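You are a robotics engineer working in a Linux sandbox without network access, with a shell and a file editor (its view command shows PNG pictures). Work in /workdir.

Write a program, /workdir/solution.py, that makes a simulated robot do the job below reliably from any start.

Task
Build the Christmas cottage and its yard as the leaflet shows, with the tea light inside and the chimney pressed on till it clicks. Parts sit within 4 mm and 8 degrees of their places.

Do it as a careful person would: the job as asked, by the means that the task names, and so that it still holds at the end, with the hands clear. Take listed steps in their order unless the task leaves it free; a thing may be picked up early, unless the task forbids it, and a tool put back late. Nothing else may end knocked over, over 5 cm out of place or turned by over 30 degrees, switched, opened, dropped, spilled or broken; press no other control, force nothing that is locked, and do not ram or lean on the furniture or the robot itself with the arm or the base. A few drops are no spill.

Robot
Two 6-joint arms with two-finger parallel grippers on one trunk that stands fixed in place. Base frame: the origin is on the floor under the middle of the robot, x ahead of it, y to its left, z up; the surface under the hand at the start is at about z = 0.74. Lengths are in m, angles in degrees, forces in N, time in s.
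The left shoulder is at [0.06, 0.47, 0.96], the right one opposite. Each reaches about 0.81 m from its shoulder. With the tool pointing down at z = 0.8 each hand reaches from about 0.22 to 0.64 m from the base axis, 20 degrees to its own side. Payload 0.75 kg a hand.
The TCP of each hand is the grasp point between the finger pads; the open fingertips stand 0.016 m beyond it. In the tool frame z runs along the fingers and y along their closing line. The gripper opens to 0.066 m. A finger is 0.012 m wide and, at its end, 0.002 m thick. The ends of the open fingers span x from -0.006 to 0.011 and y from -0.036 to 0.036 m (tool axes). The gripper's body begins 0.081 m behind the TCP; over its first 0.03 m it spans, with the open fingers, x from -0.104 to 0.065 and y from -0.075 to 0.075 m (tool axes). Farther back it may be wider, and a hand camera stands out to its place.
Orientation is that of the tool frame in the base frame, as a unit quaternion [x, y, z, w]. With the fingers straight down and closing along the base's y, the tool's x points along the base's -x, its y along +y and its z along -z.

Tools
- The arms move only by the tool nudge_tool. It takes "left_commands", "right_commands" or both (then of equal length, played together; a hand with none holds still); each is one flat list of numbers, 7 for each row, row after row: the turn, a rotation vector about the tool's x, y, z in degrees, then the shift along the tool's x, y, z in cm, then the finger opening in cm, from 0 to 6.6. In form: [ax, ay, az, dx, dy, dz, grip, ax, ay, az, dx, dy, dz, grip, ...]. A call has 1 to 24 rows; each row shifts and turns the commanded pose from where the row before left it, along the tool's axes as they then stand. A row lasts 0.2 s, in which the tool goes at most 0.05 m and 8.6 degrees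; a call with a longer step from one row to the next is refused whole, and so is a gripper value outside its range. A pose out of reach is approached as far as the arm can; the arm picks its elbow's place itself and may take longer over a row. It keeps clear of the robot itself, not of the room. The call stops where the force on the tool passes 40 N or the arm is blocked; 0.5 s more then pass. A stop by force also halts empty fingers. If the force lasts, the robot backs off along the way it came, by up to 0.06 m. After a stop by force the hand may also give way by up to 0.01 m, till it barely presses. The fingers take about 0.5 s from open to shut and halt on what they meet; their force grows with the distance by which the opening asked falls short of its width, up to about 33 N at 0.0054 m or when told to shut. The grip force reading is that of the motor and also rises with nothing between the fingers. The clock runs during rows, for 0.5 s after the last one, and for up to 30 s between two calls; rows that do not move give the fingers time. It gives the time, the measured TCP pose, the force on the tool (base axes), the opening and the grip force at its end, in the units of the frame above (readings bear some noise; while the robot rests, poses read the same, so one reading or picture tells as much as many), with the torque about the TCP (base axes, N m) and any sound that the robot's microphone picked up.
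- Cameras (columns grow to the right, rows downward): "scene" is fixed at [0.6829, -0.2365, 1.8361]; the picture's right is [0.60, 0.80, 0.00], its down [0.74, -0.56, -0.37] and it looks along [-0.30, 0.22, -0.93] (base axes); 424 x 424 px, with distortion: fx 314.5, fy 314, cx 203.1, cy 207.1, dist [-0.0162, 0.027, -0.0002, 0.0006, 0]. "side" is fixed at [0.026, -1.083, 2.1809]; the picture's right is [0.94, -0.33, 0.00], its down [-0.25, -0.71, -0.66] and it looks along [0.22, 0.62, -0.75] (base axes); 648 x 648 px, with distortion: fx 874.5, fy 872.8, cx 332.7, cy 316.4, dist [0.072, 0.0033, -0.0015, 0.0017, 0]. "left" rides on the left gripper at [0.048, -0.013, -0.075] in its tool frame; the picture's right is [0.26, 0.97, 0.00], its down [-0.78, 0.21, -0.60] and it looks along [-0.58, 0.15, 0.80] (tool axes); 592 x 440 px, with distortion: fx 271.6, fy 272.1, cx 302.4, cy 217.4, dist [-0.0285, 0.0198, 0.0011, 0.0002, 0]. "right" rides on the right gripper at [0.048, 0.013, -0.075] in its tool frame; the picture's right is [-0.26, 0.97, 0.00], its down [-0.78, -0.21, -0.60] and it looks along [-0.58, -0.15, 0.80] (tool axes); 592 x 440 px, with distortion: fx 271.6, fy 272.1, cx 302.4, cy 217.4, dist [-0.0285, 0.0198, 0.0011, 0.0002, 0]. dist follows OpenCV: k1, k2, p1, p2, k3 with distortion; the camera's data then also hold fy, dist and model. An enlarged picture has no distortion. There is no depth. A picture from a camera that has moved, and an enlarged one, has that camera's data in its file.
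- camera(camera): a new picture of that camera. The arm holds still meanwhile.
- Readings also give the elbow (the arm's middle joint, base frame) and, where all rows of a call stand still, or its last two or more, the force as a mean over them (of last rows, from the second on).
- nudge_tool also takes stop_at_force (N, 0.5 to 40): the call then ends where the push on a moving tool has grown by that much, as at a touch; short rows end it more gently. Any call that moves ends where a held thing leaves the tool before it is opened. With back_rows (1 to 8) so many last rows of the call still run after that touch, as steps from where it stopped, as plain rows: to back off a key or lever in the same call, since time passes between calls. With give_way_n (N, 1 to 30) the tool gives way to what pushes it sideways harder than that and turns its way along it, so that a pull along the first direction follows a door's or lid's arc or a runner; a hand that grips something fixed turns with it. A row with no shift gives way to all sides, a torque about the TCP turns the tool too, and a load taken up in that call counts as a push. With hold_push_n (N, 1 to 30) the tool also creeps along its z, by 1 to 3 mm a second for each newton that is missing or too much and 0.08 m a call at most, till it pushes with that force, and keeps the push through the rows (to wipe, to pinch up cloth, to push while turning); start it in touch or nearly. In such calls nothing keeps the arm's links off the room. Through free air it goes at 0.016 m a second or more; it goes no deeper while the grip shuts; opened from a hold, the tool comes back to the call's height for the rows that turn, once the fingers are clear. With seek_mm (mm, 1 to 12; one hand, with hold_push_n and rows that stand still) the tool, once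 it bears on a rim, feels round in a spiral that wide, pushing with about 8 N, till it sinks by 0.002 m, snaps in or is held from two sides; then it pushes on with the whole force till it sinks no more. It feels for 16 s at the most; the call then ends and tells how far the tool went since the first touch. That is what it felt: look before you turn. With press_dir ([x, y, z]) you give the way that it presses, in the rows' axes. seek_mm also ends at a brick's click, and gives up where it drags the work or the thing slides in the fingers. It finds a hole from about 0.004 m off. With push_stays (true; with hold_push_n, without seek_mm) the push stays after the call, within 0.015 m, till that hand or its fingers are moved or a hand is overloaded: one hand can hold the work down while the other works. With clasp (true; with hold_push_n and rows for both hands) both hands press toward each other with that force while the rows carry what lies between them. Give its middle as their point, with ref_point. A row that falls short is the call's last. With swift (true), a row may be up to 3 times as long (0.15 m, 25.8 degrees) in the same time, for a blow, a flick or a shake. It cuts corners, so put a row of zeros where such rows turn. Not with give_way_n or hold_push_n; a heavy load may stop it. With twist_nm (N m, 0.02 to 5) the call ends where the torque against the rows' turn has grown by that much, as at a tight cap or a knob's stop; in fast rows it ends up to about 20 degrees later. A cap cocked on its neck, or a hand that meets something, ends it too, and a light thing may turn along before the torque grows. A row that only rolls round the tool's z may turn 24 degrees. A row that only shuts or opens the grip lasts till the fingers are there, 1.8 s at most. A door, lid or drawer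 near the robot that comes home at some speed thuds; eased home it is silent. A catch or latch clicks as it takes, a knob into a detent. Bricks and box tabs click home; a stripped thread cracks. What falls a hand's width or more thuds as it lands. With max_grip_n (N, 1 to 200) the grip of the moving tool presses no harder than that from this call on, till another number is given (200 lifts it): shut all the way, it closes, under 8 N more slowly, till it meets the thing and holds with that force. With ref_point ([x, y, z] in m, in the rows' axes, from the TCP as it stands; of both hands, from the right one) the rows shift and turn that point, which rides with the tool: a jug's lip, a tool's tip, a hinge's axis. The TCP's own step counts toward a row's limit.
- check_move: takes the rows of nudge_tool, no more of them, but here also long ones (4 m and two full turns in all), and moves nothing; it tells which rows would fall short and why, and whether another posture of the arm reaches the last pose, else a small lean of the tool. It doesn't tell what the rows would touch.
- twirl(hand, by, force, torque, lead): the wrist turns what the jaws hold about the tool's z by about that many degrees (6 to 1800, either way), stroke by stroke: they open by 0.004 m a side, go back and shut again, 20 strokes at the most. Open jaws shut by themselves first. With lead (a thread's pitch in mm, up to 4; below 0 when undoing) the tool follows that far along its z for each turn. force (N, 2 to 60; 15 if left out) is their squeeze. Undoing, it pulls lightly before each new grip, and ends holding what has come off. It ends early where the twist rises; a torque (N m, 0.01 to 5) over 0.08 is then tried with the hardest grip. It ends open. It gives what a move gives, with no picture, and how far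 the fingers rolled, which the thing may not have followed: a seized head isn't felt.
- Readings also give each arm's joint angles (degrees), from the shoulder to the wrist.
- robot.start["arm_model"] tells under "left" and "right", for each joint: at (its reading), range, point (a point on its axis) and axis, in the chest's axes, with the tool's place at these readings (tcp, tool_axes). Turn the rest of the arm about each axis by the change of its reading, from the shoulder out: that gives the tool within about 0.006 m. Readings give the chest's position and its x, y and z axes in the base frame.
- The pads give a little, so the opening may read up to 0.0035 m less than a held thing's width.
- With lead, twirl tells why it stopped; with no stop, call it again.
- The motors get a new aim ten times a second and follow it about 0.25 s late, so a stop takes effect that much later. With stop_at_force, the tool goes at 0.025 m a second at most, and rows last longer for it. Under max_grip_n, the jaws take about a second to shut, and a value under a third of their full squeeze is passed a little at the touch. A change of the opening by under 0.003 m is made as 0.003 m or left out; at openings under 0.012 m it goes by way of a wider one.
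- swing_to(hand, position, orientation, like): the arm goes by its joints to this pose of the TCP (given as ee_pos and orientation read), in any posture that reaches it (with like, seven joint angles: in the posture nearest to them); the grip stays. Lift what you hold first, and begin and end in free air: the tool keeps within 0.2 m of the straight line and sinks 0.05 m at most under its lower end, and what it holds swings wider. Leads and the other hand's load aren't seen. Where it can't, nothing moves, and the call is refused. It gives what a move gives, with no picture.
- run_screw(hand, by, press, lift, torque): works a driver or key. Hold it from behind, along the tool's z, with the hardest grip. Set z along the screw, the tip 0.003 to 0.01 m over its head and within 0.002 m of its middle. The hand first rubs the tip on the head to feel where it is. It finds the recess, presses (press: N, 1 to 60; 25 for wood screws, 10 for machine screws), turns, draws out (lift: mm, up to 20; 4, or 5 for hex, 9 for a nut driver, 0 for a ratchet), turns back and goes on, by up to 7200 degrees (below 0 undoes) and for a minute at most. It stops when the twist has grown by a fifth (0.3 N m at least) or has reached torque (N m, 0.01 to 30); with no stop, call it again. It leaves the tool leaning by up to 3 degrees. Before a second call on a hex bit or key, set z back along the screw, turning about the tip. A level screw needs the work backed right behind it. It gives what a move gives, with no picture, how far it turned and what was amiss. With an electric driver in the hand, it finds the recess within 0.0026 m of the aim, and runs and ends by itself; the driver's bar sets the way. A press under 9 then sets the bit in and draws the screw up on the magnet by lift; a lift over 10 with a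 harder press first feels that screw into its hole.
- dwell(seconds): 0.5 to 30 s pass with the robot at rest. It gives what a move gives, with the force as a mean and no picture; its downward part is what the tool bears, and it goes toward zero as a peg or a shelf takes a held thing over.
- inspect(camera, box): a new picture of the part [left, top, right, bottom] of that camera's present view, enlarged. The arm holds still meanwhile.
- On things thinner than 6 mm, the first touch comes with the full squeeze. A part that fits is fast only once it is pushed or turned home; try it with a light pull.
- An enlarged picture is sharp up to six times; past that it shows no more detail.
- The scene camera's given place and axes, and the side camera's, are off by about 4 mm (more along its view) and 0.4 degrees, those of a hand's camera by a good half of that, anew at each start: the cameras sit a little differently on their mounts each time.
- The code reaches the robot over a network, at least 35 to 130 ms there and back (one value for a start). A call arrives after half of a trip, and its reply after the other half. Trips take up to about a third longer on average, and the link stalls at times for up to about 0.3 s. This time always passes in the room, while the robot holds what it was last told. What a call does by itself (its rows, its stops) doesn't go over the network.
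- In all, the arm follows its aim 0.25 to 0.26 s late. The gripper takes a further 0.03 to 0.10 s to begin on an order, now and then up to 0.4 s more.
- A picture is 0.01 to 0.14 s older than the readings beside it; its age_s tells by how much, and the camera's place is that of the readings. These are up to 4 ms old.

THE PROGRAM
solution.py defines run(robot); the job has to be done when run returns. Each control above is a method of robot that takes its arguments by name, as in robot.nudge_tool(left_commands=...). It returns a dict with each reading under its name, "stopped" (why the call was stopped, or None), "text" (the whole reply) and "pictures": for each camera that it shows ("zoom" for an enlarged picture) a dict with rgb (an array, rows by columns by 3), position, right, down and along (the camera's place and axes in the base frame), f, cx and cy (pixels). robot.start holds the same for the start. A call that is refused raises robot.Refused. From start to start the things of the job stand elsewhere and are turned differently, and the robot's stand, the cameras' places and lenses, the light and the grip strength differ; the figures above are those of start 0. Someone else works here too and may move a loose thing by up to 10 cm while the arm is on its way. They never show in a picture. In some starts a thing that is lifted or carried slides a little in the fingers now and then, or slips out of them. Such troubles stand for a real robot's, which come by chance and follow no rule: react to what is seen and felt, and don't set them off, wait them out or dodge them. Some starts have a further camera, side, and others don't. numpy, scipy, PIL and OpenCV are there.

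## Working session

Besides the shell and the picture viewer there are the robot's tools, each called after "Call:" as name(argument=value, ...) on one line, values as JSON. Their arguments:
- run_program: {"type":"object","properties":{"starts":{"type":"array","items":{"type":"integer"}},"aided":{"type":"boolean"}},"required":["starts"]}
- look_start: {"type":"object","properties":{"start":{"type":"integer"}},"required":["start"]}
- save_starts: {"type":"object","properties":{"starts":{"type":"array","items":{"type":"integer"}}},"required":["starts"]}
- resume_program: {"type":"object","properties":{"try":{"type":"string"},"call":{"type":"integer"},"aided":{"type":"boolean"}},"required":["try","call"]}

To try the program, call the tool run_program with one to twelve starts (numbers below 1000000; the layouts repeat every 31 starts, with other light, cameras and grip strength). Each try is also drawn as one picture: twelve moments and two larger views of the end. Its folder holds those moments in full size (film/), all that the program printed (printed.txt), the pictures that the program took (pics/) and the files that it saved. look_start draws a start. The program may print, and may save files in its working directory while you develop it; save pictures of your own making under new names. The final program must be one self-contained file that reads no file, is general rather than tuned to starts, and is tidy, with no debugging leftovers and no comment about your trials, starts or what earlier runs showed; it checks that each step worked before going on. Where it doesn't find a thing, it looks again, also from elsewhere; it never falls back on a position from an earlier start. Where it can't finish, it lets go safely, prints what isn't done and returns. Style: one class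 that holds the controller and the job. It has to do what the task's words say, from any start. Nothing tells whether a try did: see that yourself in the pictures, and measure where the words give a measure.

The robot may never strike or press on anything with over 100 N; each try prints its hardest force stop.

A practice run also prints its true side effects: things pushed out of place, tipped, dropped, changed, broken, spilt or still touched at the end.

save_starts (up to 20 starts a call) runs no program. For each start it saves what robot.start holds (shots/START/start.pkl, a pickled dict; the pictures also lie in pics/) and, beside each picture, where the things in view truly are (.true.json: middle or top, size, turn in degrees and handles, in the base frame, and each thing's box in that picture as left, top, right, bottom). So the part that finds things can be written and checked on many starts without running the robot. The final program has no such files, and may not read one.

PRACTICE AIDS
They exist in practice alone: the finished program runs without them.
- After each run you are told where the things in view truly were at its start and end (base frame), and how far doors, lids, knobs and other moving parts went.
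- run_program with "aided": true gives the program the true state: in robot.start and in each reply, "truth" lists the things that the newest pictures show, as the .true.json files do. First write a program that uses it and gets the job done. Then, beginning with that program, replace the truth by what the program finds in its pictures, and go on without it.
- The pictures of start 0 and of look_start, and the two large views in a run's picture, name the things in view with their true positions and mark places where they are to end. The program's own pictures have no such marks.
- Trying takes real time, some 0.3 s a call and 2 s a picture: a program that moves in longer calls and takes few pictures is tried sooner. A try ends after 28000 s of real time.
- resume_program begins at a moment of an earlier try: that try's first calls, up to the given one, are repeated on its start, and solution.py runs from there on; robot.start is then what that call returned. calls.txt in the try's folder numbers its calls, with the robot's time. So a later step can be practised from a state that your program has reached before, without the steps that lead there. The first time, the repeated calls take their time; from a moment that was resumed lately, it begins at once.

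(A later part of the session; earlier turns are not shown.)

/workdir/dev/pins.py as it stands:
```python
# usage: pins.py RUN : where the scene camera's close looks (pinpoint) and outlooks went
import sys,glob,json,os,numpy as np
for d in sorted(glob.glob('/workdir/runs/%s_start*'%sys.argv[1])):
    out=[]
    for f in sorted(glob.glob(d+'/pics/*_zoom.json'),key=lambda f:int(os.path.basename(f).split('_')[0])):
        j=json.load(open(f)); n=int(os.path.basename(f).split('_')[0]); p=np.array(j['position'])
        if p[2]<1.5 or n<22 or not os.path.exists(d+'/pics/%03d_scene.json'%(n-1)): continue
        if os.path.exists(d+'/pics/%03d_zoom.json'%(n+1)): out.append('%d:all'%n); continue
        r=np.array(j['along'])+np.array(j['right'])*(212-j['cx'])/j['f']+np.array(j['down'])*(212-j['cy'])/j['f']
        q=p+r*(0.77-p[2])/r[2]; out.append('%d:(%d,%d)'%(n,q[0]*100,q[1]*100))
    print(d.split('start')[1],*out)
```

Call:
run_program(starts=[178,181,176,177,179,190,191,192,193,194,196,197])

```text
start 178: the program ran to its end; ended at 1668 s after 942 calls; force stops 0; side effects: none; picture: runs/063_start178/film.png
truly, at the start (base frame, m): snowy yard base middle [0.502, 0.008, 0.752], turned -98.0 degrees; grooved corner post middle [0.352, 0.406, 0.785], turned -81.0 degrees; grooved corner post middle [0.362, 0.34, 0.785], turned -81.0 degrees; grooved corner post middle [0.373, 0.275, 0.785], turned -81.0 degrees; grooved corner post middle [0.383, 0.21, 0.785], turned -81.0 degrees; door wall middle [0.417, 0.38, 0.793], turned -81.0 degrees; window wall middle [0.437, 0.252, 0.793], turned -81.0 degrees; gable wall middle [0.473, 0.409, 0.812], turned -81.0 degrees; gable wall middle [0.547, 0.42, 0.812], turned -81.0 degrees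; battery tea light middle [0.385, -0.218, 0.776], turned -173.0 degrees; cottage roof middle [0.565, 0.272, 0.794], turned -177.0 degrees; picket fence middle [0.402, -0.421, 0.77], turned -74.0 degrees; picket fence middle [0.455, -0.406, 0.77], turned -74.0 degrees; green brush tree middle [0.549, -0.208, 0.804], turned -74.0 degrees; pink brush tree middle [0.572, -0.29, 0.786], turned -74.0 degrees; red brush tree middle [0.615, -0.511, 0.754], turned 6.0 degrees
truly, at the end (base frame, m): snowy yard base middle [0.37, 0.022, 0.752], turned -97.0 degrees; grooved corner post middle [0.448, 0.065, 0.787], turned 172.0 degrees; grooved corner post middle [0.435, -0.04, 0.787], turned 83.0 degrees; grooved corner post middle [0.361, -0.03, 0.787], turned -7.0 degrees; grooved corner post middle [0.375, 0.075, 0.787], turned -97.0 degrees; door wall middle [0.368, 0.023, 0.795], turned 83.0 degrees; window wall middle [0.441, 0.013, 0.795], turned 83.0 degrees; gable wall middle [0.398, -0.036, 0.814], turned 173.0 degrees; gable wall middle [0.412, 0.07, 0.814], turned 173.0 degrees; cottage roof middle [0.404, 0.016, 0.859], turned 82.0 degrees; picket fence middle [0.277, -0.024, 0.772], turned 83.0 degrees; picket fence middle [0.292, 0.09, 0.772], turned -97.0 degrees; green brush tree middle [0.445, 0.116, 0.806], turned -165.0 degrees; pink brush tree middle [0.363, 0.123, 0.788], turned 127.0 degrees; red brush tree middle [0.412, -0.087, 0.796], turned 42.0 degrees; little lamp post middle [0.327, 0.063, 0.796], turned 20.0 degrees
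The cottage and its yard are built.

start 181: the program ran to its end; ended at 1670 s after 967 calls; force stops 0; side effects: none; picture: runs/063_start181/film.png
truly, at the start (base frame, m): snowy yard base middle [0.488, 0.051, 0.752], turned -91.0 degrees; grooved corner post middle [0.378, 0.467, 0.785], turned -98.0 degrees; grooved corner post middle [0.369, 0.402, 0.785], turned -98.0 degrees; grooved corner post middle [0.359, 0.337, 0.785], turned -98.0 degrees; grooved corner post middle [0.35, 0.271, 0.785], turned -98.0 degrees; door wall middle [0.433, 0.424, 0.793], turned -98.0 degrees; window wall middle [0.414, 0.295, 0.793], turned -98.0 degrees; gable wall middle [0.495, 0.435, 0.812], turned -98.0 degrees; gable wall middle [0.569, 0.425, 0.812], turned -98.0 degrees; battery tea light middle [0.328, -0.213, 0.776], turned -128.0 degrees; cottage roof middle [0.525, 0.293, 0.794], turned -98.0 degrees; picket fence middle [0.36, -0.366, 0.77], turned -86.0 degrees; picket fence middle [0.415, -0.362, 0.77], turned -86.0 degrees; green brush tree middle [0.689, -0.162, 0.754], turned -91.0 degrees; pink brush tree middle [0.36, -0.438, 0.78], turned -41.0 degrees; red brush tree middle [0.553, -0.501, 0.754], turned 125.0 degrees
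truly, at the end (base frame, m): snowy yard base middle [0.367, 0.036, 0.752], turned -92.0 degrees; grooved corner post middle [0.44, 0.087, 0.787], turned 178.0 degrees; grooved corner post middle [0.437, -0.019, 0.787], turned 88.0 degrees; grooved corner post middle [0.363, -0.017, 0.787], turned -2.0 degrees; grooved corner post middle [0.366, 0.089, 0.787], turned -92.0 degrees; door wall middle [0.364, 0.037, 0.795], turned -92.0 degrees; window wall middle [0.439, 0.035, 0.795], turned 88.0 degrees; gable wall middle [0.399, -0.018, 0.814], turned -2.0 degrees; gable wall middle [0.403, 0.088, 0.814], turned 178.0 degrees; battery tea light middle [0.402, 0.036, 0.778], turned 62.0 degrees; cottage roof middle [0.401, 0.035, 0.859], turned 88.0 degrees; picket fence middle [0.278, -0.019, 0.772], turned 88.0 degrees; picket fence middle [0.283, 0.097, 0.772], turned 88.0 degrees; green brush tree middle [0.432, 0.137, 0.806], turned -53.0 degrees; pink brush tree middle [0.35, 0.137, 0.788], turned -177.0 degrees; red brush tree middle [0.418, -0.068, 0.796], turned 127.0 degrees
The cottage and its yard are built.

start 176: the program ran to its end; ended at 1554 s after 921 calls; force stops 0; side effects: none; picture: runs/063_start176/film.png
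truly, at the start (base frame, m): snowy yard base middle [0.442, 0.006, 0.752], turned -89.0 degrees; grooved corner post middle [0.337, 0.403, 0.785], turned -84.0 degrees; grooved corner post middle [0.343, 0.337, 0.785], turned -84.0 degrees; grooved corner post middle [0.349, 0.271, 0.785], turned -84.0 degrees; grooved corner post middle [0.356, 0.206, 0.785], turned -84.0 degrees; door wall middle [0.4, 0.374, 0.793], turned -84.0 degrees; window wall middle [0.412, 0.244, 0.793], turned -84.0 degrees; gable wall middle [0.457, 0.399, 0.812], turned -84.0 degrees; gable wall middle [0.532, 0.407, 0.812], turned -84.0 degrees; battery tea light middle [0.423, -0.241, 0.776], turned -19.0 degrees; cottage roof middle [0.575, 0.251, 0.785], turned 89.0 degrees; picket fence middle [0.39, -0.367, 0.77], turned -86.0 degrees; picket fence middle [0.445, -0.363, 0.77], turned -86.0 degrees; green brush tree middle [0.59, -0.358, 0.804], turned 132.0 degrees; pink brush tree middle [0.572, -0.427, 0.78], turned 98.0 degrees; red brush tree middle [0.511, -0.517, 0.754], turned -163.0 degrees
truly, at the end (base frame, m): snowy yard base middle [0.367, 0.018, 0.752], turned -87.0 degrees; grooved corner post middle [0.437, 0.074, 0.787], turned -177.0 degrees; grooved corner post middle [0.442, -0.032, 0.787], turned 93.0 degrees; grooved corner post middle [0.368, -0.035, 0.787], turned 3.0 degrees; grooved corner post middle [0.363, 0.071, 0.787], turned -87.0 degrees; door wall middle [0.366, 0.017, 0.795], turned 93.0 degrees; window wall middle [0.439, 0.021, 0.795], turned -87.0 degrees; gable wall middle [0.405, -0.033, 0.814], turned -178.0 degrees; gable wall middle [0.4, 0.072, 0.814], turned -178.0 degrees; battery tea light middle [0.403, 0.02, 0.778],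 turned -27.0 degrees; cottage roof middle [0.402, 0.019, 0.859], turned 93.0 degrees; picket fence middle [0.284, -0.044, 0.772], turned 93.0 degrees; picket fence middle [0.279, 0.072, 0.772], turned 92.0 degrees; green brush tree middle [0.425, 0.124, 0.806], turned 119.0 degrees; pink brush tree middle [0.343, 0.117, 0.788], turned -73.0 degrees; red brush tree middle [0.427, -0.082, 0.796], turned 170.0 degrees
The cottage and its yard are built.

start 177: the program ran to its end; ended at 1695 s after 1005 calls; force stops 0; side effects: none; picture: runs/063_start177/film.png
truly, at the start (base frame, m): snowy yard base middle [0.5, 0.016, 0.752], turned -89.0 degrees; grooved corner post middle [0.386, 0.451, 0.785], turned -90.0 degrees; grooved corner post middle [0.386, 0.385, 0.785], turned -90.0 degrees; grooved corner post middle [0.387, 0.319, 0.785], turned -90.0 degrees; grooved corner post middle [0.387, 0.253, 0.785], turned -90.0 degrees; door wall middle [0.446, 0.416, 0.793], turned -90.0 degrees; window wall middle [0.447, 0.286, 0.793], turned -90.0 degrees; gable wall middle [0.506, 0.437, 0.812], turned -90.0 degrees; gable wall middle [0.581, 0.437, 0.812], turned -90.0 degrees; battery tea light middle [0.589, -0.327, 0.776], turned 3.0 degrees; cottage roof middle [0.592, 0.275, 0.794], turned -162.0 degrees; picket fence middle [0.445, -0.362, 0.77], turned -92.0 degrees; picket fence middle [0.5, -0.364, 0.77], turned -92.0 degrees; green brush tree middle [0.65, -0.203, 0.804], turned -92.0 degrees; pink brush tree middle [0.331, -0.318, 0.753], turned -90.0 degrees; red brush tree middle [0.643, -0.522, 0.754], turned -135.0 degrees
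truly, at the end (base frame, m): snowy yard base middle [0.405, 0.042, 0.752], turned -89.0 degrees; grooved corner post middle [0.475, 0.096, 0.787], turned -179.0 degrees; grooved corner post middle [0.478, -0.01, 0.787], turned 92.0 degrees; grooved corner post middle [0.404, -0.011, 0.787], turned 2.0 degrees; grooved corner post middle [0.401, 0.095, 0.787], turned -89.0 degrees; door wall middle [0.403, 0.042, 0.795], turned 92.0 degrees; window wall middle [0.477, 0.044, 0.795], turned 92.0 degrees; gable wall middle [0.44, -0.011, 0.814], turned -179.0 degrees; gable wall middle [0.438, 0.095, 0.814], turned -179.0 degrees; battery tea light middle [0.44, 0.042, 0.778], turned 6.0 degrees; cottage roof middle [0.439, 0.042, 0.859], turned 91.0 degrees; picket fence middle [0.321, -0.018, 0.772], turned 91.0 degrees; picket fence middle [0.317, 0.097, 0.772], turned -88.0 degrees; green brush tree middle [0.464, 0.146, 0.806], turned 76.0 degrees; pink brush tree middle [0.382, 0.141, 0.788], turned 88.0 degrees; red brush tree middle [0.462, -0.06, 0.796], turned 115.0 degrees
The cottage and its yard are built.

start 179: the program ran to its end; ended at 1537 s after 895 calls; force stops 0; side effects: none; picture: runs/063_start179/film.png
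truly, at the start (base frame, m): snowy yard base middle [0.496, 0.016, 0.752], turned -91.0 degrees; grooved corner post middle [0.344, 0.442, 0.785], turned -96.0 degrees; grooved corner post middle [0.337, 0.376, 0.785], turned -96.0 degrees; grooved corner post middle [0.33, 0.311, 0.785], turned -96.0 degrees; grooved corner post middle [0.324, 0.245, 0.785], turned -96.0 degrees; door wall middle [0.4, 0.401, 0.793], turned -96.0 degrees; window wall middle [0.387, 0.272, 0.793], turned -96.0 degrees; gable wall middle [0.461, 0.415, 0.812], turned -96.0 degrees; gable wall middle [0.536, 0.408, 0.812], turned -96.0 degrees; battery tea light middle [0.374, -0.253, 0.776], turned -97.0 degrees; cottage roof middle [0.523, 0.254, 0.794], turned 33.0 degrees; picket fence middle [0.383, -0.344, 0.77], turned -94.0 degrees; picket fence middle [0.438, -0.348, 0.77], turned -94.0 degrees; green brush tree middle [0.594, -0.193, 0.804], turned -94.0 degrees; pink brush tree middle [0.588, -0.278, 0.786], turned -94.0 degrees; red brush tree middle [0.6, -0.43, 0.788], turned -59.0 degrees
truly, at the end (base frame, m): snowy yard base middle [0.374, 0.02, 0.752], turned -91.0 degrees; grooved corner post middle [0.447, 0.072, 0.787], turned 179.0 degrees; grooved corner post middle [0.445, -0.034, 0.787], turned 89.0 degrees; grooved corner post middle [0.372, -0.033, 0.787], turned -1.0 degrees; grooved corner post middle [0.373, 0.073, 0.787], turned -91.0 degrees; door wall middle [0.372, 0.019, 0.795], turned 89.0 degrees; window wall middle [0.446, 0.018, 0.795], turned 89.0 degrees; gable wall middle [0.408, -0.033, 0.814], turned 179.0 degrees; gable wall middle [0.41, 0.072, 0.814], turned 179.0 degrees; battery tea light middle [0.41, 0.019, 0.778], turned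 -103.0 degrees; cottage roof middle [0.409, 0.019, 0.859], turned -91.0 degrees; picket fence middle [0.288, -0.037, 0.772], turned 89.0 degrees; picket fence middle [0.289, 0.079, 0.772], turned -90.0 degrees; green brush tree middle [0.437, 0.122, 0.806], turned 126.0 degrees; pink brush tree middle [0.355, 0.12, 0.788], turned 80.0 degrees; red brush tree middle [0.428, -0.084, 0.796], turned -68.0 degrees
The cottage and its yard are built.

start 190: the program ran to its end; ended at 1412 s after 887 calls; force stops 0; side effects: none; picture: runs/063_start190/film.png
truly, at the start (base frame, m): snowy yard base middle [0.48, 0.028, 0.752], turned -11.0 degrees; grooved corner post middle [0.354, 0.412, 0.785], turned -85.0 degrees; grooved corner post middle [0.359, 0.346, 0.785], turned -85.0 degrees; grooved corner post middle [0.365, 0.281, 0.785], turned -85.0 degrees; grooved corner post middle [0.37, 0.215, 0.785], turned -85.0 degrees; door wall middle [0.416, 0.382, 0.793], turned -85.0 degrees; window wall middle [0.427, 0.253, 0.793], turned -85.0 degrees; gable wall middle [0.474, 0.407, 0.812], turned -85.0 degrees; gable wall middle [0.549, 0.413, 0.812], turned -85.0 degrees; battery tea light middle [0.303, -0.303, 0.765], turned -4.0 degrees; cottage roof middle [0.559, 0.276, 0.794], turned -15.0 degrees; picket fence middle [0.36, -0.38, 0.77], turned -89.0 degrees; picket fence middle [0.415, -0.379, 0.77], turned -89.0 degrees; green brush tree middle [0.614, -0.267, 0.798], turned 10.0 degrees; pink brush tree middle [0.558, -0.296, 0.786], turned -89.0 degrees; red brush tree middle [0.584, -0.552, 0.754], turned -55.0 degrees
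truly, at the end (base frame, m): snowy yard base middle [0.374, 0.042, 0.752], turned -6.0 degrees; grooved corner post middle [0.33, 0.119, 0.787], turned -97.0 degrees; grooved corner post middle [0.435, 0.107, 0.787], turned 174.0 degrees; grooved corner post middle [0.427, 0.034, 0.787], turned 83.0 degrees; grooved corner post middle [0.321, 0.046, 0.787], turned -7.0 degrees; door wall middle [0.374, 0.04, 0.795], turned 173.0 degrees; window wall middle [0.382, 0.113, 0.795], turned -7.0 degrees; gable wall middle [0.431, 0.071, 0.814], turned 83.0 degrees; gable wall middle [0.326, 0.083, 0.814], turned 84.0 degrees; battery tea light middle [0.378, 0.077, 0.778], turned -167.0 degrees; cottage roof middle [0.378, 0.077, 0.859], turned 173.0 degrees; picket fence middle [0.422, -0.05, 0.772], turned -6.0 degrees; picket fence middle [0.307, -0.037, 0.772], turned 174.0 degrees; green brush tree middle [0.279, 0.115, 0.806], turned -48.0 degrees; pink brush tree middle [0.273, 0.033, 0.788], turned 26.0 degrees; red brush tree middle [0.483, 0.085, 0.796], turned -127.0 degrees
The cottage and its yard are built.

start 191: the program ran to its end; ended at 1711 s after 808 calls; force stops 0; side effects: none; picture: runs/063_start191/film.png
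truly, at the start (base frame, m): snowy yard base middle [0.519, 0.016, 0.752], turned -91.0 degrees; grooved corner post middle [0.365, 0.451, 0.785], turned -95.0 degrees; grooved corner post middle [0.359, 0.386, 0.785], turned -95.0 degrees; grooved corner post middle [0.354, 0.32, 0.785], turned -95.0 degrees; grooved corner post middle [0.348, 0.254, 0.785], turned -95.0 degrees; door wall middle [0.421, 0.412, 0.793], turned -95.0 degrees; window wall middle [0.411, 0.282, 0.793], turned -95.0 degrees; gable wall middle [0.483, 0.427, 0.812], turned -95.0 degrees; gable wall middle [0.558, 0.42, 0.812], turned -95.0 degrees; battery tea light middle [0.286, -0.382, 0.759], turned 100.0 degrees; cottage roof middle [0.552, 0.271, 0.794], turned -74.0 degrees; picket fence middle [0.358, -0.378, 0.77], turned -91.0 degrees; picket fence middle [0.413, -0.379, 0.77], turned -91.0 degrees; green brush tree middle [0.587, -0.121, 0.775], turned 110.0 degrees; pink brush tree middle [0.559, -0.301, 0.786], turned -91.0 degrees; red brush tree middle [0.618, -0.312, 0.788], turned -166.0 degrees
truly, at the end (base frame, m): snowy yard base middle [0.372, 0.038, 0.752], turned -91.0 degrees; grooved corner post middle [0.445, 0.089, 0.787], turned 179.0 degrees; grooved corner post middle [0.443, -0.017, 0.787], turned 89.0 degrees; grooved corner post middle [0.368, -0.015, 0.787], turned -1.0 degrees; grooved corner post middle [0.371, 0.091, 0.787], turned -91.0 degrees; door wall middle [0.37, 0.038, 0.795], turned -91.0 degrees; window wall middle [0.444, 0.035, 0.795], turned 89.0 degrees; gable wall middle [0.405, -0.016, 0.814], turned 178.0 degrees; gable wall middle [0.408, 0.09, 0.814], turned 178.0 degrees; battery tea light middle [0.407, 0.036, 0.778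], turned -171.0 degrees; cottage roof middle [0.407, 0.038, 0.859], turned -92.0 degrees; picket fence middle [0.358, -0.378, 0.77], turned -91.0 degrees; picket fence middle [0.413, -0.379, 0.77], turned -91.0 degrees; green brush tree middle [0.65, -0.07, 0.754], turned 25.0 degrees; pink brush tree middle [0.354, 0.138, 0.788], turned 96.0 degrees; red brush tree middle [0.424, -0.066, 0.796], turned -38.0 degrees
Stopped: no grip gets hold of the green tree.
Not in place: green tree, snowman, lamp, fence 1, fence 2.

start 192: the program ran to its end; ended at 1226 s after 818 calls; force stops 0; side effects: none; picture: runs/063_start192/film.png
truly, at the start (base frame, m): snowy yard base middle [0.508, -0.007, 0.752], turned 13.0 degrees; grooved corner post middle [0.395, 0.451, 0.785], turned -108.0 degrees; grooved corner post middle [0.374, 0.388, 0.785], turned -108.0 degrees; grooved corner post middle [0.354, 0.325, 0.785], turned -108.0 degrees; grooved corner post middle [0.333, 0.263, 0.785], turned -108.0 degrees; door wall middle [0.441, 0.399, 0.793], turned -108.0 degrees; window wall middle [0.4, 0.275, 0.793], turned -108.0 degrees; gable wall middle [0.504, 0.399, 0.812], turned -108.0 degrees; gable wall middle [0.575, 0.376, 0.812], turned -108.0 degrees; battery tea light middle [0.508, -0.377, 0.776], turned -93.0 degrees; cottage roof middle [0.5, 0.217, 0.794], turned -4.0 degrees; picket fence middle [0.401, -0.386, 0.77], turned -84.0 degrees; picket fence middle [0.456, -0.38, 0.77], turned -84.0 degrees; green brush tree middle [0.584, -0.201, 0.804], turned -84.0 degrees; pink brush tree middle [0.592, -0.286, 0.786], turned -84.0 degrees; red brush tree middle [0.608, -0.439, 0.788], turned 41.0 degrees
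truly, at the end (base frame, m): snowy yard base middle [0.381, 0.015, 0.752], turned 18.0 degrees; grooved corner post middle [0.308, 0.067, 0.787], turned -72.0 degrees; grooved corner post middle [0.409, 0.099, 0.788], turned -162.0 degrees; grooved corner post middle [0.432, 0.029, 0.788], turned 107.0 degrees; grooved corner post middle [0.331, -0.003, 0.788], turned 17.0 degrees; door wall middle [0.381, 0.012, 0.795], turned 18.0 degrees; window wall middle [0.358, 0.083, 0.795], turned 18.0 degrees; gable wall middle [0.421, 0.065, 0.814], turned 108.0 degrees; gable wall middle [0.319, 0.032, 0.814], turned 108.0 degrees; battery tea light middle [0.37, 0.049, 0.778], turned -70.0 degrees; cottage roof middle [0.369, 0.048, 0.859], turned 18.0 degrees; picket fence middle [0.462, -0.049, 0.772], turned 18.0 degrees; picket fence middle [0.352, -0.085, 0.772], turned -162.0 degrees; green brush tree middle [0.264, 0.042, 0.806], turned -11.0 degrees; pink brush tree middle [0.291, -0.035, 0.788], turned -111.0 degrees; red brush tree middle [0.462, 0.099, 0.797], turned 15.0 degrees
The cottage and its yard are built.

start 193: the program ran to its end; ended at 1575 s after 961 calls; force stops 0; side effects: none; picture: runs/063_start193/film.png
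truly, at the start (base frame, m): snowy yard base middle [0.52, 0.02, 0.752], turned -95.0 degrees; grooved corner post middle [0.372, 0.464, 0.785], turned -98.0 degrees; grooved corner post middle [0.363, 0.398, 0.785], turned -98.0 degrees; grooved corner post middle [0.354, 0.333, 0.785], turned -98.0 degrees; grooved corner post middle [0.345, 0.268, 0.785], turned -98.0 degrees; door wall middle [0.426, 0.421, 0.793], turned -98.0 degrees; window wall middle [0.408, 0.292, 0.793], turned -98.0 degrees; gable wall middle [0.488, 0.432, 0.812], turned -98.0 degrees; gable wall middle [0.563, 0.422, 0.812], turned -98.0 degrees; battery tea light middle [0.357, -0.242, 0.776], turned 57.0 degrees; cottage roof middle [0.568, 0.266, 0.794], turned -17.0 degrees; picket fence middle [0.337, -0.365, 0.77], turned -96.0 degrees; picket fence middle [0.392, -0.37, 0.77], turned -96.0 degrees; green brush tree middle [0.612, -0.201, 0.798], turned -121.0 degrees; pink brush tree middle [0.544, -0.305, 0.786], turned -96.0 degrees; red brush tree middle [0.536, -0.39, 0.794], turned -96.0 degrees
truly, at the end (base frame, m): snowy yard base middle [0.374, 0.045, 0.752], turned -94.0 degrees; grooved corner post middle [0.45, 0.092, 0.787], turned 176.0 degrees; grooved corner post middle [0.442, -0.014, 0.787], turned 86.0 degrees; grooved corner post middle [0.368, -0.008, 0.787], turned -4.0 degrees; grooved corner post middle [0.376, 0.098, 0.787], turned -94.0 degrees; door wall middle [0.373, 0.045, 0.795], turned -94.0 degrees; window wall middle [0.446, 0.04, 0.795], turned 86.0 degrees; gable wall middle [0.405, -0.011, 0.814], turned 176.0 degrees; gable wall middle [0.413, 0.095, 0.814], turned -5.0 degrees; battery tea light middle [0.409, 0.042, 0.778],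 turned 110.0 degrees; cottage roof middle [0.409, 0.043, 0.859], turned -94.0 degrees; picket fence middle [0.284, -0.007, 0.772], turned 86.0 degrees; picket fence middle [0.293, 0.109, 0.772], turned 86.0 degrees; green brush tree middle [0.444, 0.142, 0.806], turned 161.0 degrees; pink brush tree middle [0.362, 0.146, 0.788], turned -84.0 degrees; red brush tree middle [0.421, -0.062, 0.796], turned 118.0 degrees
The cottage and its yard are built.

start 194: the program ran to its end; ended at 1748 s after 978 calls; force stops 0; side effects: none; picture: runs/063_start194/film.png
truly, at the start (base frame, m): snowy yard base middle [0.426, 0.128, 0.752], turned -159.0 degrees; grooved corner post middle [0.307, 0.563, 0.785], turned -95.0 degrees; grooved corner post middle [0.301, 0.497, 0.785], turned -95.0 degrees; grooved corner post middle [0.296, 0.431, 0.785], turned -95.0 degrees; grooved corner post middle [0.29, 0.365, 0.785], turned -95.0 degrees; door wall middle [0.364, 0.523, 0.793], turned -95.0 degrees; window wall middle [0.353, 0.393, 0.793], turned -95.0 degrees; gable wall middle [0.425, 0.538, 0.812], turned -95.0 degrees; gable wall middle [0.5, 0.531, 0.812], turned -95.0 degrees; battery tea light middle [0.249, -0.327, 0.753], turned -101.0 degrees; cottage roof middle [0.483, 0.363, 0.794], turned -92.0 degrees; picket fence middle [0.343, -0.284, 0.77], turned -84.0 degrees; picket fence middle [0.398, -0.278, 0.77], turned -84.0 degrees; green brush tree middle [0.525, -0.098, 0.804], turned -84.0 degrees; pink brush tree middle [0.534, -0.183, 0.786], turned -84.0 degrees; red brush tree middle [0.56, -0.409, 0.754], turned -117.0 degrees
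truly, at the end (base frame, m): snowy yard base middle [0.37, 0.078, 0.752], turned -161.0 degrees; grooved corner post middle [0.444, 0.027, 0.787], turned 110.0 degrees; grooved corner post middle [0.344, -0.008, 0.788], turned 19.0 degrees; grooved corner post middle [0.319, 0.062, 0.788], turned -71.0 degrees; grooved corner post middle [0.419, 0.097, 0.788], turned -161.0 degrees; door wall middle [0.37, 0.08, 0.795], turned -161.0 degrees; window wall middle [0.394, 0.009, 0.795], turned -161.0 degrees; gable wall middle [0.331, 0.027, 0.814], turned 109.0 degrees; gable wall middle [0.431, 0.063, 0.814], turned 109.0 degrees; battery tea light middle [0.382, 0.044, 0.778], turned -68.0 degrees; cottage roof middle [0.379, 0.044, 0.859], turned 20.0 degrees; picket fence middle [0.287, 0.14, 0.772], turned -161.0 degrees; picket fence middle [0.396, 0.178, 0.772], turned -160.0 degrees; green brush tree middle [0.488, 0.053, 0.806], turned -144.0 degrees; pink brush tree middle [0.458, 0.129, 0.788], turned 0.0 degrees; red brush tree middle [0.291, -0.008, 0.796], turned -39.0 degrees
The cottage and its yard are built.

start 196: the program ran to its end; ended at 1540 s after 914 calls; force stops 0; side effects: none; picture: runs/063_start196/film.png
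truly, at the start (base frame, m): snowy yard base middle [0.457, -0.025, 0.752], turned -1.0 degrees; grooved corner post middle [0.357, 0.449, 0.785], turned -93.0 degrees; grooved corner post middle [0.353, 0.384, 0.785], turned -93.0 degrees; grooved corner post middle [0.349, 0.318, 0.785], turned -93.0 degrees; grooved corner post middle [0.346, 0.252, 0.785], turned -93.0 degrees; door wall middle [0.415, 0.411, 0.793], turned -93.0 degrees; window wall middle [0.408, 0.281, 0.793], turned -93.0 degrees; gable wall middle [0.476, 0.428, 0.812], turned -93.0 degrees; gable wall middle [0.551, 0.424, 0.812], turned -93.0 degrees; battery tea light middle [0.634, -0.295, 0.759], turned -93.0 degrees; cottage roof middle [0.536, 0.267, 0.794], turned -137.0 degrees; picket fence middle [0.354, -0.361, 0.77], turned -91.0 degrees; picket fence middle [0.409, -0.362, 0.77], turned -91.0 degrees; green brush tree middle [0.612, -0.2, 0.798], turned 144.0 degrees; pink brush tree middle [0.495, -0.513, 0.753], turned 177.0 degrees; red brush tree middle [0.554, -0.368, 0.794], turned -91.0 degrees
truly, at the end (base frame, m): snowy yard base middle [0.372, 0.041, 0.752], turned 1.0 degrees; grooved corner post middle [0.318, 0.112, 0.787], turned -89.0 degrees; grooved corner post middle [0.424, 0.113, 0.787], turned -179.0 degrees; grooved corner post middle [0.425, 0.039, 0.787], turned 91.0 degrees; grooved corner post middle [0.319, 0.038, 0.787], turned 1.0 degrees; door wall middle [0.372, 0.038, 0.795], turned 1.0 degrees; window wall middle [0.371, 0.112, 0.795], turned 1.0 degrees; gable wall middle [0.425, 0.077, 0.814], turned 91.0 degrees; gable wall middle [0.318, 0.075, 0.814], turned 91.0 degrees; battery tea light middle [0.372, 0.075, 0.778], turned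 -144.0 degrees; cottage roof middle [0.372, 0.076, 0.859], turned -179.0 degrees; picket fence middle [0.43, -0.045, 0.772], turned -179.0 degrees; picket fence middle [0.315, -0.046, 0.772], turned 1.0 degrees; green brush tree middle [0.268, 0.102, 0.806], turned 165.0 degrees; pink brush tree middle [0.272, 0.02, 0.788], turned 80.0 degrees; red brush tree middle [0.474, 0.097, 0.796], turned -125.0 degrees
The cottage and its yard are built.

start 197: the program ran to its end; ended at 1531 s after 914 calls; force stops 0; side effects: none; picture: runs/063_start197/film.png
truly, at the start (base frame, m): snowy yard base middle [0.485, 0.11, 0.752], turned 83.0 degrees; grooved corner post middle [0.415, 0.522, 0.785], turned -88.0 degrees; grooved corner post middle [0.417, 0.456, 0.785], turned -88.0 degrees; grooved corner post middle [0.419, 0.39, 0.785], turned -88.0 degrees; grooved corner post middle [0.421, 0.324, 0.785], turned -88.0 degrees; door wall middle [0.476, 0.488, 0.793], turned -88.0 degrees; window wall middle [0.48, 0.358, 0.793], turned -88.0 degrees; gable wall middle [0.536, 0.51, 0.812], turned -88.0 degrees; gable wall middle [0.611, 0.512, 0.812], turned -88.0 degrees; battery tea light middle [0.596, -0.133, 0.776], turned -166.0 degrees; cottage roof middle [0.578, 0.353, 0.794], turned 71.0 degrees; picket fence middle [0.405, -0.259, 0.77], turned -94.0 degrees; picket fence middle [0.46, -0.262, 0.77], turned -94.0 degrees; green brush tree middle [0.668, -0.193, 0.798], turned -16.0 degrees; pink brush tree middle [0.541, -0.419, 0.753], turned -13.0 degrees; red brush tree middle [0.604, -0.277, 0.794], turned -94.0 degrees
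truly, at the end (base frame, m): snowy yard base middle [0.386, 0.099, 0.753], turned 85.0 degrees; grooved corner post middle [0.309, 0.052, 0.786], turned -5.0 degrees; grooved corner post middle [0.319, 0.158, 0.787], turned -95.0 degrees; grooved corner post middle [0.392, 0.151, 0.788], turned 175.0 degrees; grooved corner post middle [0.383, 0.045, 0.787], turned 85.0 degrees; door wall middle [0.387, 0.098, 0.795], turned 85.0 degrees; window wall middle [0.314, 0.104, 0.794], turned -95.0 degrees; gable wall middle [0.355, 0.154, 0.814], turned -5.0 degrees; gable wall middle [0.345, 0.048, 0.813], turned 175.0 degrees; battery tea light middle [0.351, 0.102, 0.778], turned -163.0 degrees; cottage roof middle [0.349, 0.101, 0.858], turned -95.0 degrees; picket fence middle [0.476, 0.149, 0.773], turned -95.0 degrees; picket fence middle [0.466, 0.033, 0.773], turned 85.0 degrees; green brush tree middle [0.314, 0.002, 0.805], turned 99.0 degrees; pink brush tree middle [0.396, -0.003, 0.788], turned -108.0 degrees; red brush tree middle [0.34, 0.206, 0.797], turned 53.0 degrees
The cottage and its yard are built.
```

```bash
cd /workdir; export OMP_NUM_THREADS=1; cmp solution.py bak/final_062.py && echo same; dev/wide 063; dev/ends 063 1; python dev/pins.py 063; for d in runs/063_*; do echo $d $(grep -c swing $d/calls.txt); done; cat runs/063_start191/printed.txt
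```

```text
same
063_start176/pics/967_zoom.png 063_start177/pics/1051_zoom.png 063_start178/pics/991_zoom.png 063_start179/pics/942_zoom.png 063_start181/pics/1015_zoom.png 063_start190/pics/932_zoom.png 063_start191/pics/849_zoom.png 063_start192/pics/860_zoom.png 063_start193/pics/1009_zoom.png 063_start194/pics/1021_zoom.png 063_start196/pics/960_zoom.png 063_start197/pics/960_zoom.png 176 31:(56,-36) 40:(55,-42) 52:(50,-50) 63:(40,-23) 77:(52,-26) 474:(56,27)
177 30:(67,-22) 41:(33,-31) 54:(64,-52) 66:(60,-33) 75:(54,-13) 112:(44,-49) 550:(61,28)
178 31:(54,-21) 41:(56,-29) 52:(60,-50) 64:(37,-21) 78:(49,-39) 492:(56,29)
179 30:(60,-19) 39:(58,-27) 50:(60,-43) 61:(36,-25) 73:(42,-25) 484:(51,27)
181 30:(68,-15) 41:(34,-43) 52:(54,-50) 63:(31,-21) 75:(52,-33) 521:(51,31)
190 31:(61,-27) 43:(55,-29) 54:(58,-54) 66:(30,-30) 79:(51,-21) 528:(56,30)
191 30:(58,-12) 40:(55,-31) 50:(61,-32) 61:(27,-37) 75:(41,-26) 130:(58,-12) 538:(54,28) 636:(65,-7) 644:(65,-7) 652:(65,-7) 660:(65,-7) 668:(65,-7) 676:(65,-7) 801:(65,-7) 809:(65,-7) 817:(65,-7) 825:(65,-7) 833:(65,-7) 841:(65,-7) 849:(65,-7)
192 30:(58,-22) 40:(59,-30) 50:(61,-45) 59:(51,-39) 71:(35,-34) 489:(49,21)
193 30:(60,-22) 41:(52,-32) 55:(51,-41) 67:(34,-25) 78:(29,-44) 522:(54,28)
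194 30:(54,-10) 40:(54,-18) 51:(55,-41) 56:all 69:(64,68) 74:all 82:all 95:(25,-32) 104:(40,-7) 143:(43,-44) 567:(49,37)
196 30:(62,-20) 42:(49,-51) 54:(56,-37) 63:(61,-29) 74:(52,-22) 528:(53,28)
197 31:(67,-20) 43:(54,-41) 54:(61,-28) 63:(60,-13) 75:(37,-29) 501:(58,36)
runs/063_start176 2
runs/063_start177 2
runs/063_start178 2
runs/063_start179 2
runs/063_start181 2
runs/063_start190 2
runs/063_start191 2
runs/063_start192 2
runs/063_start193 2
runs/063_start194 2
runs/063_start196 2
runs/063_start197 2
Stopped: no grip gets hold of the green tree.
Not in place: green tree, snowman, lamp, fence 1, fence 2.
```

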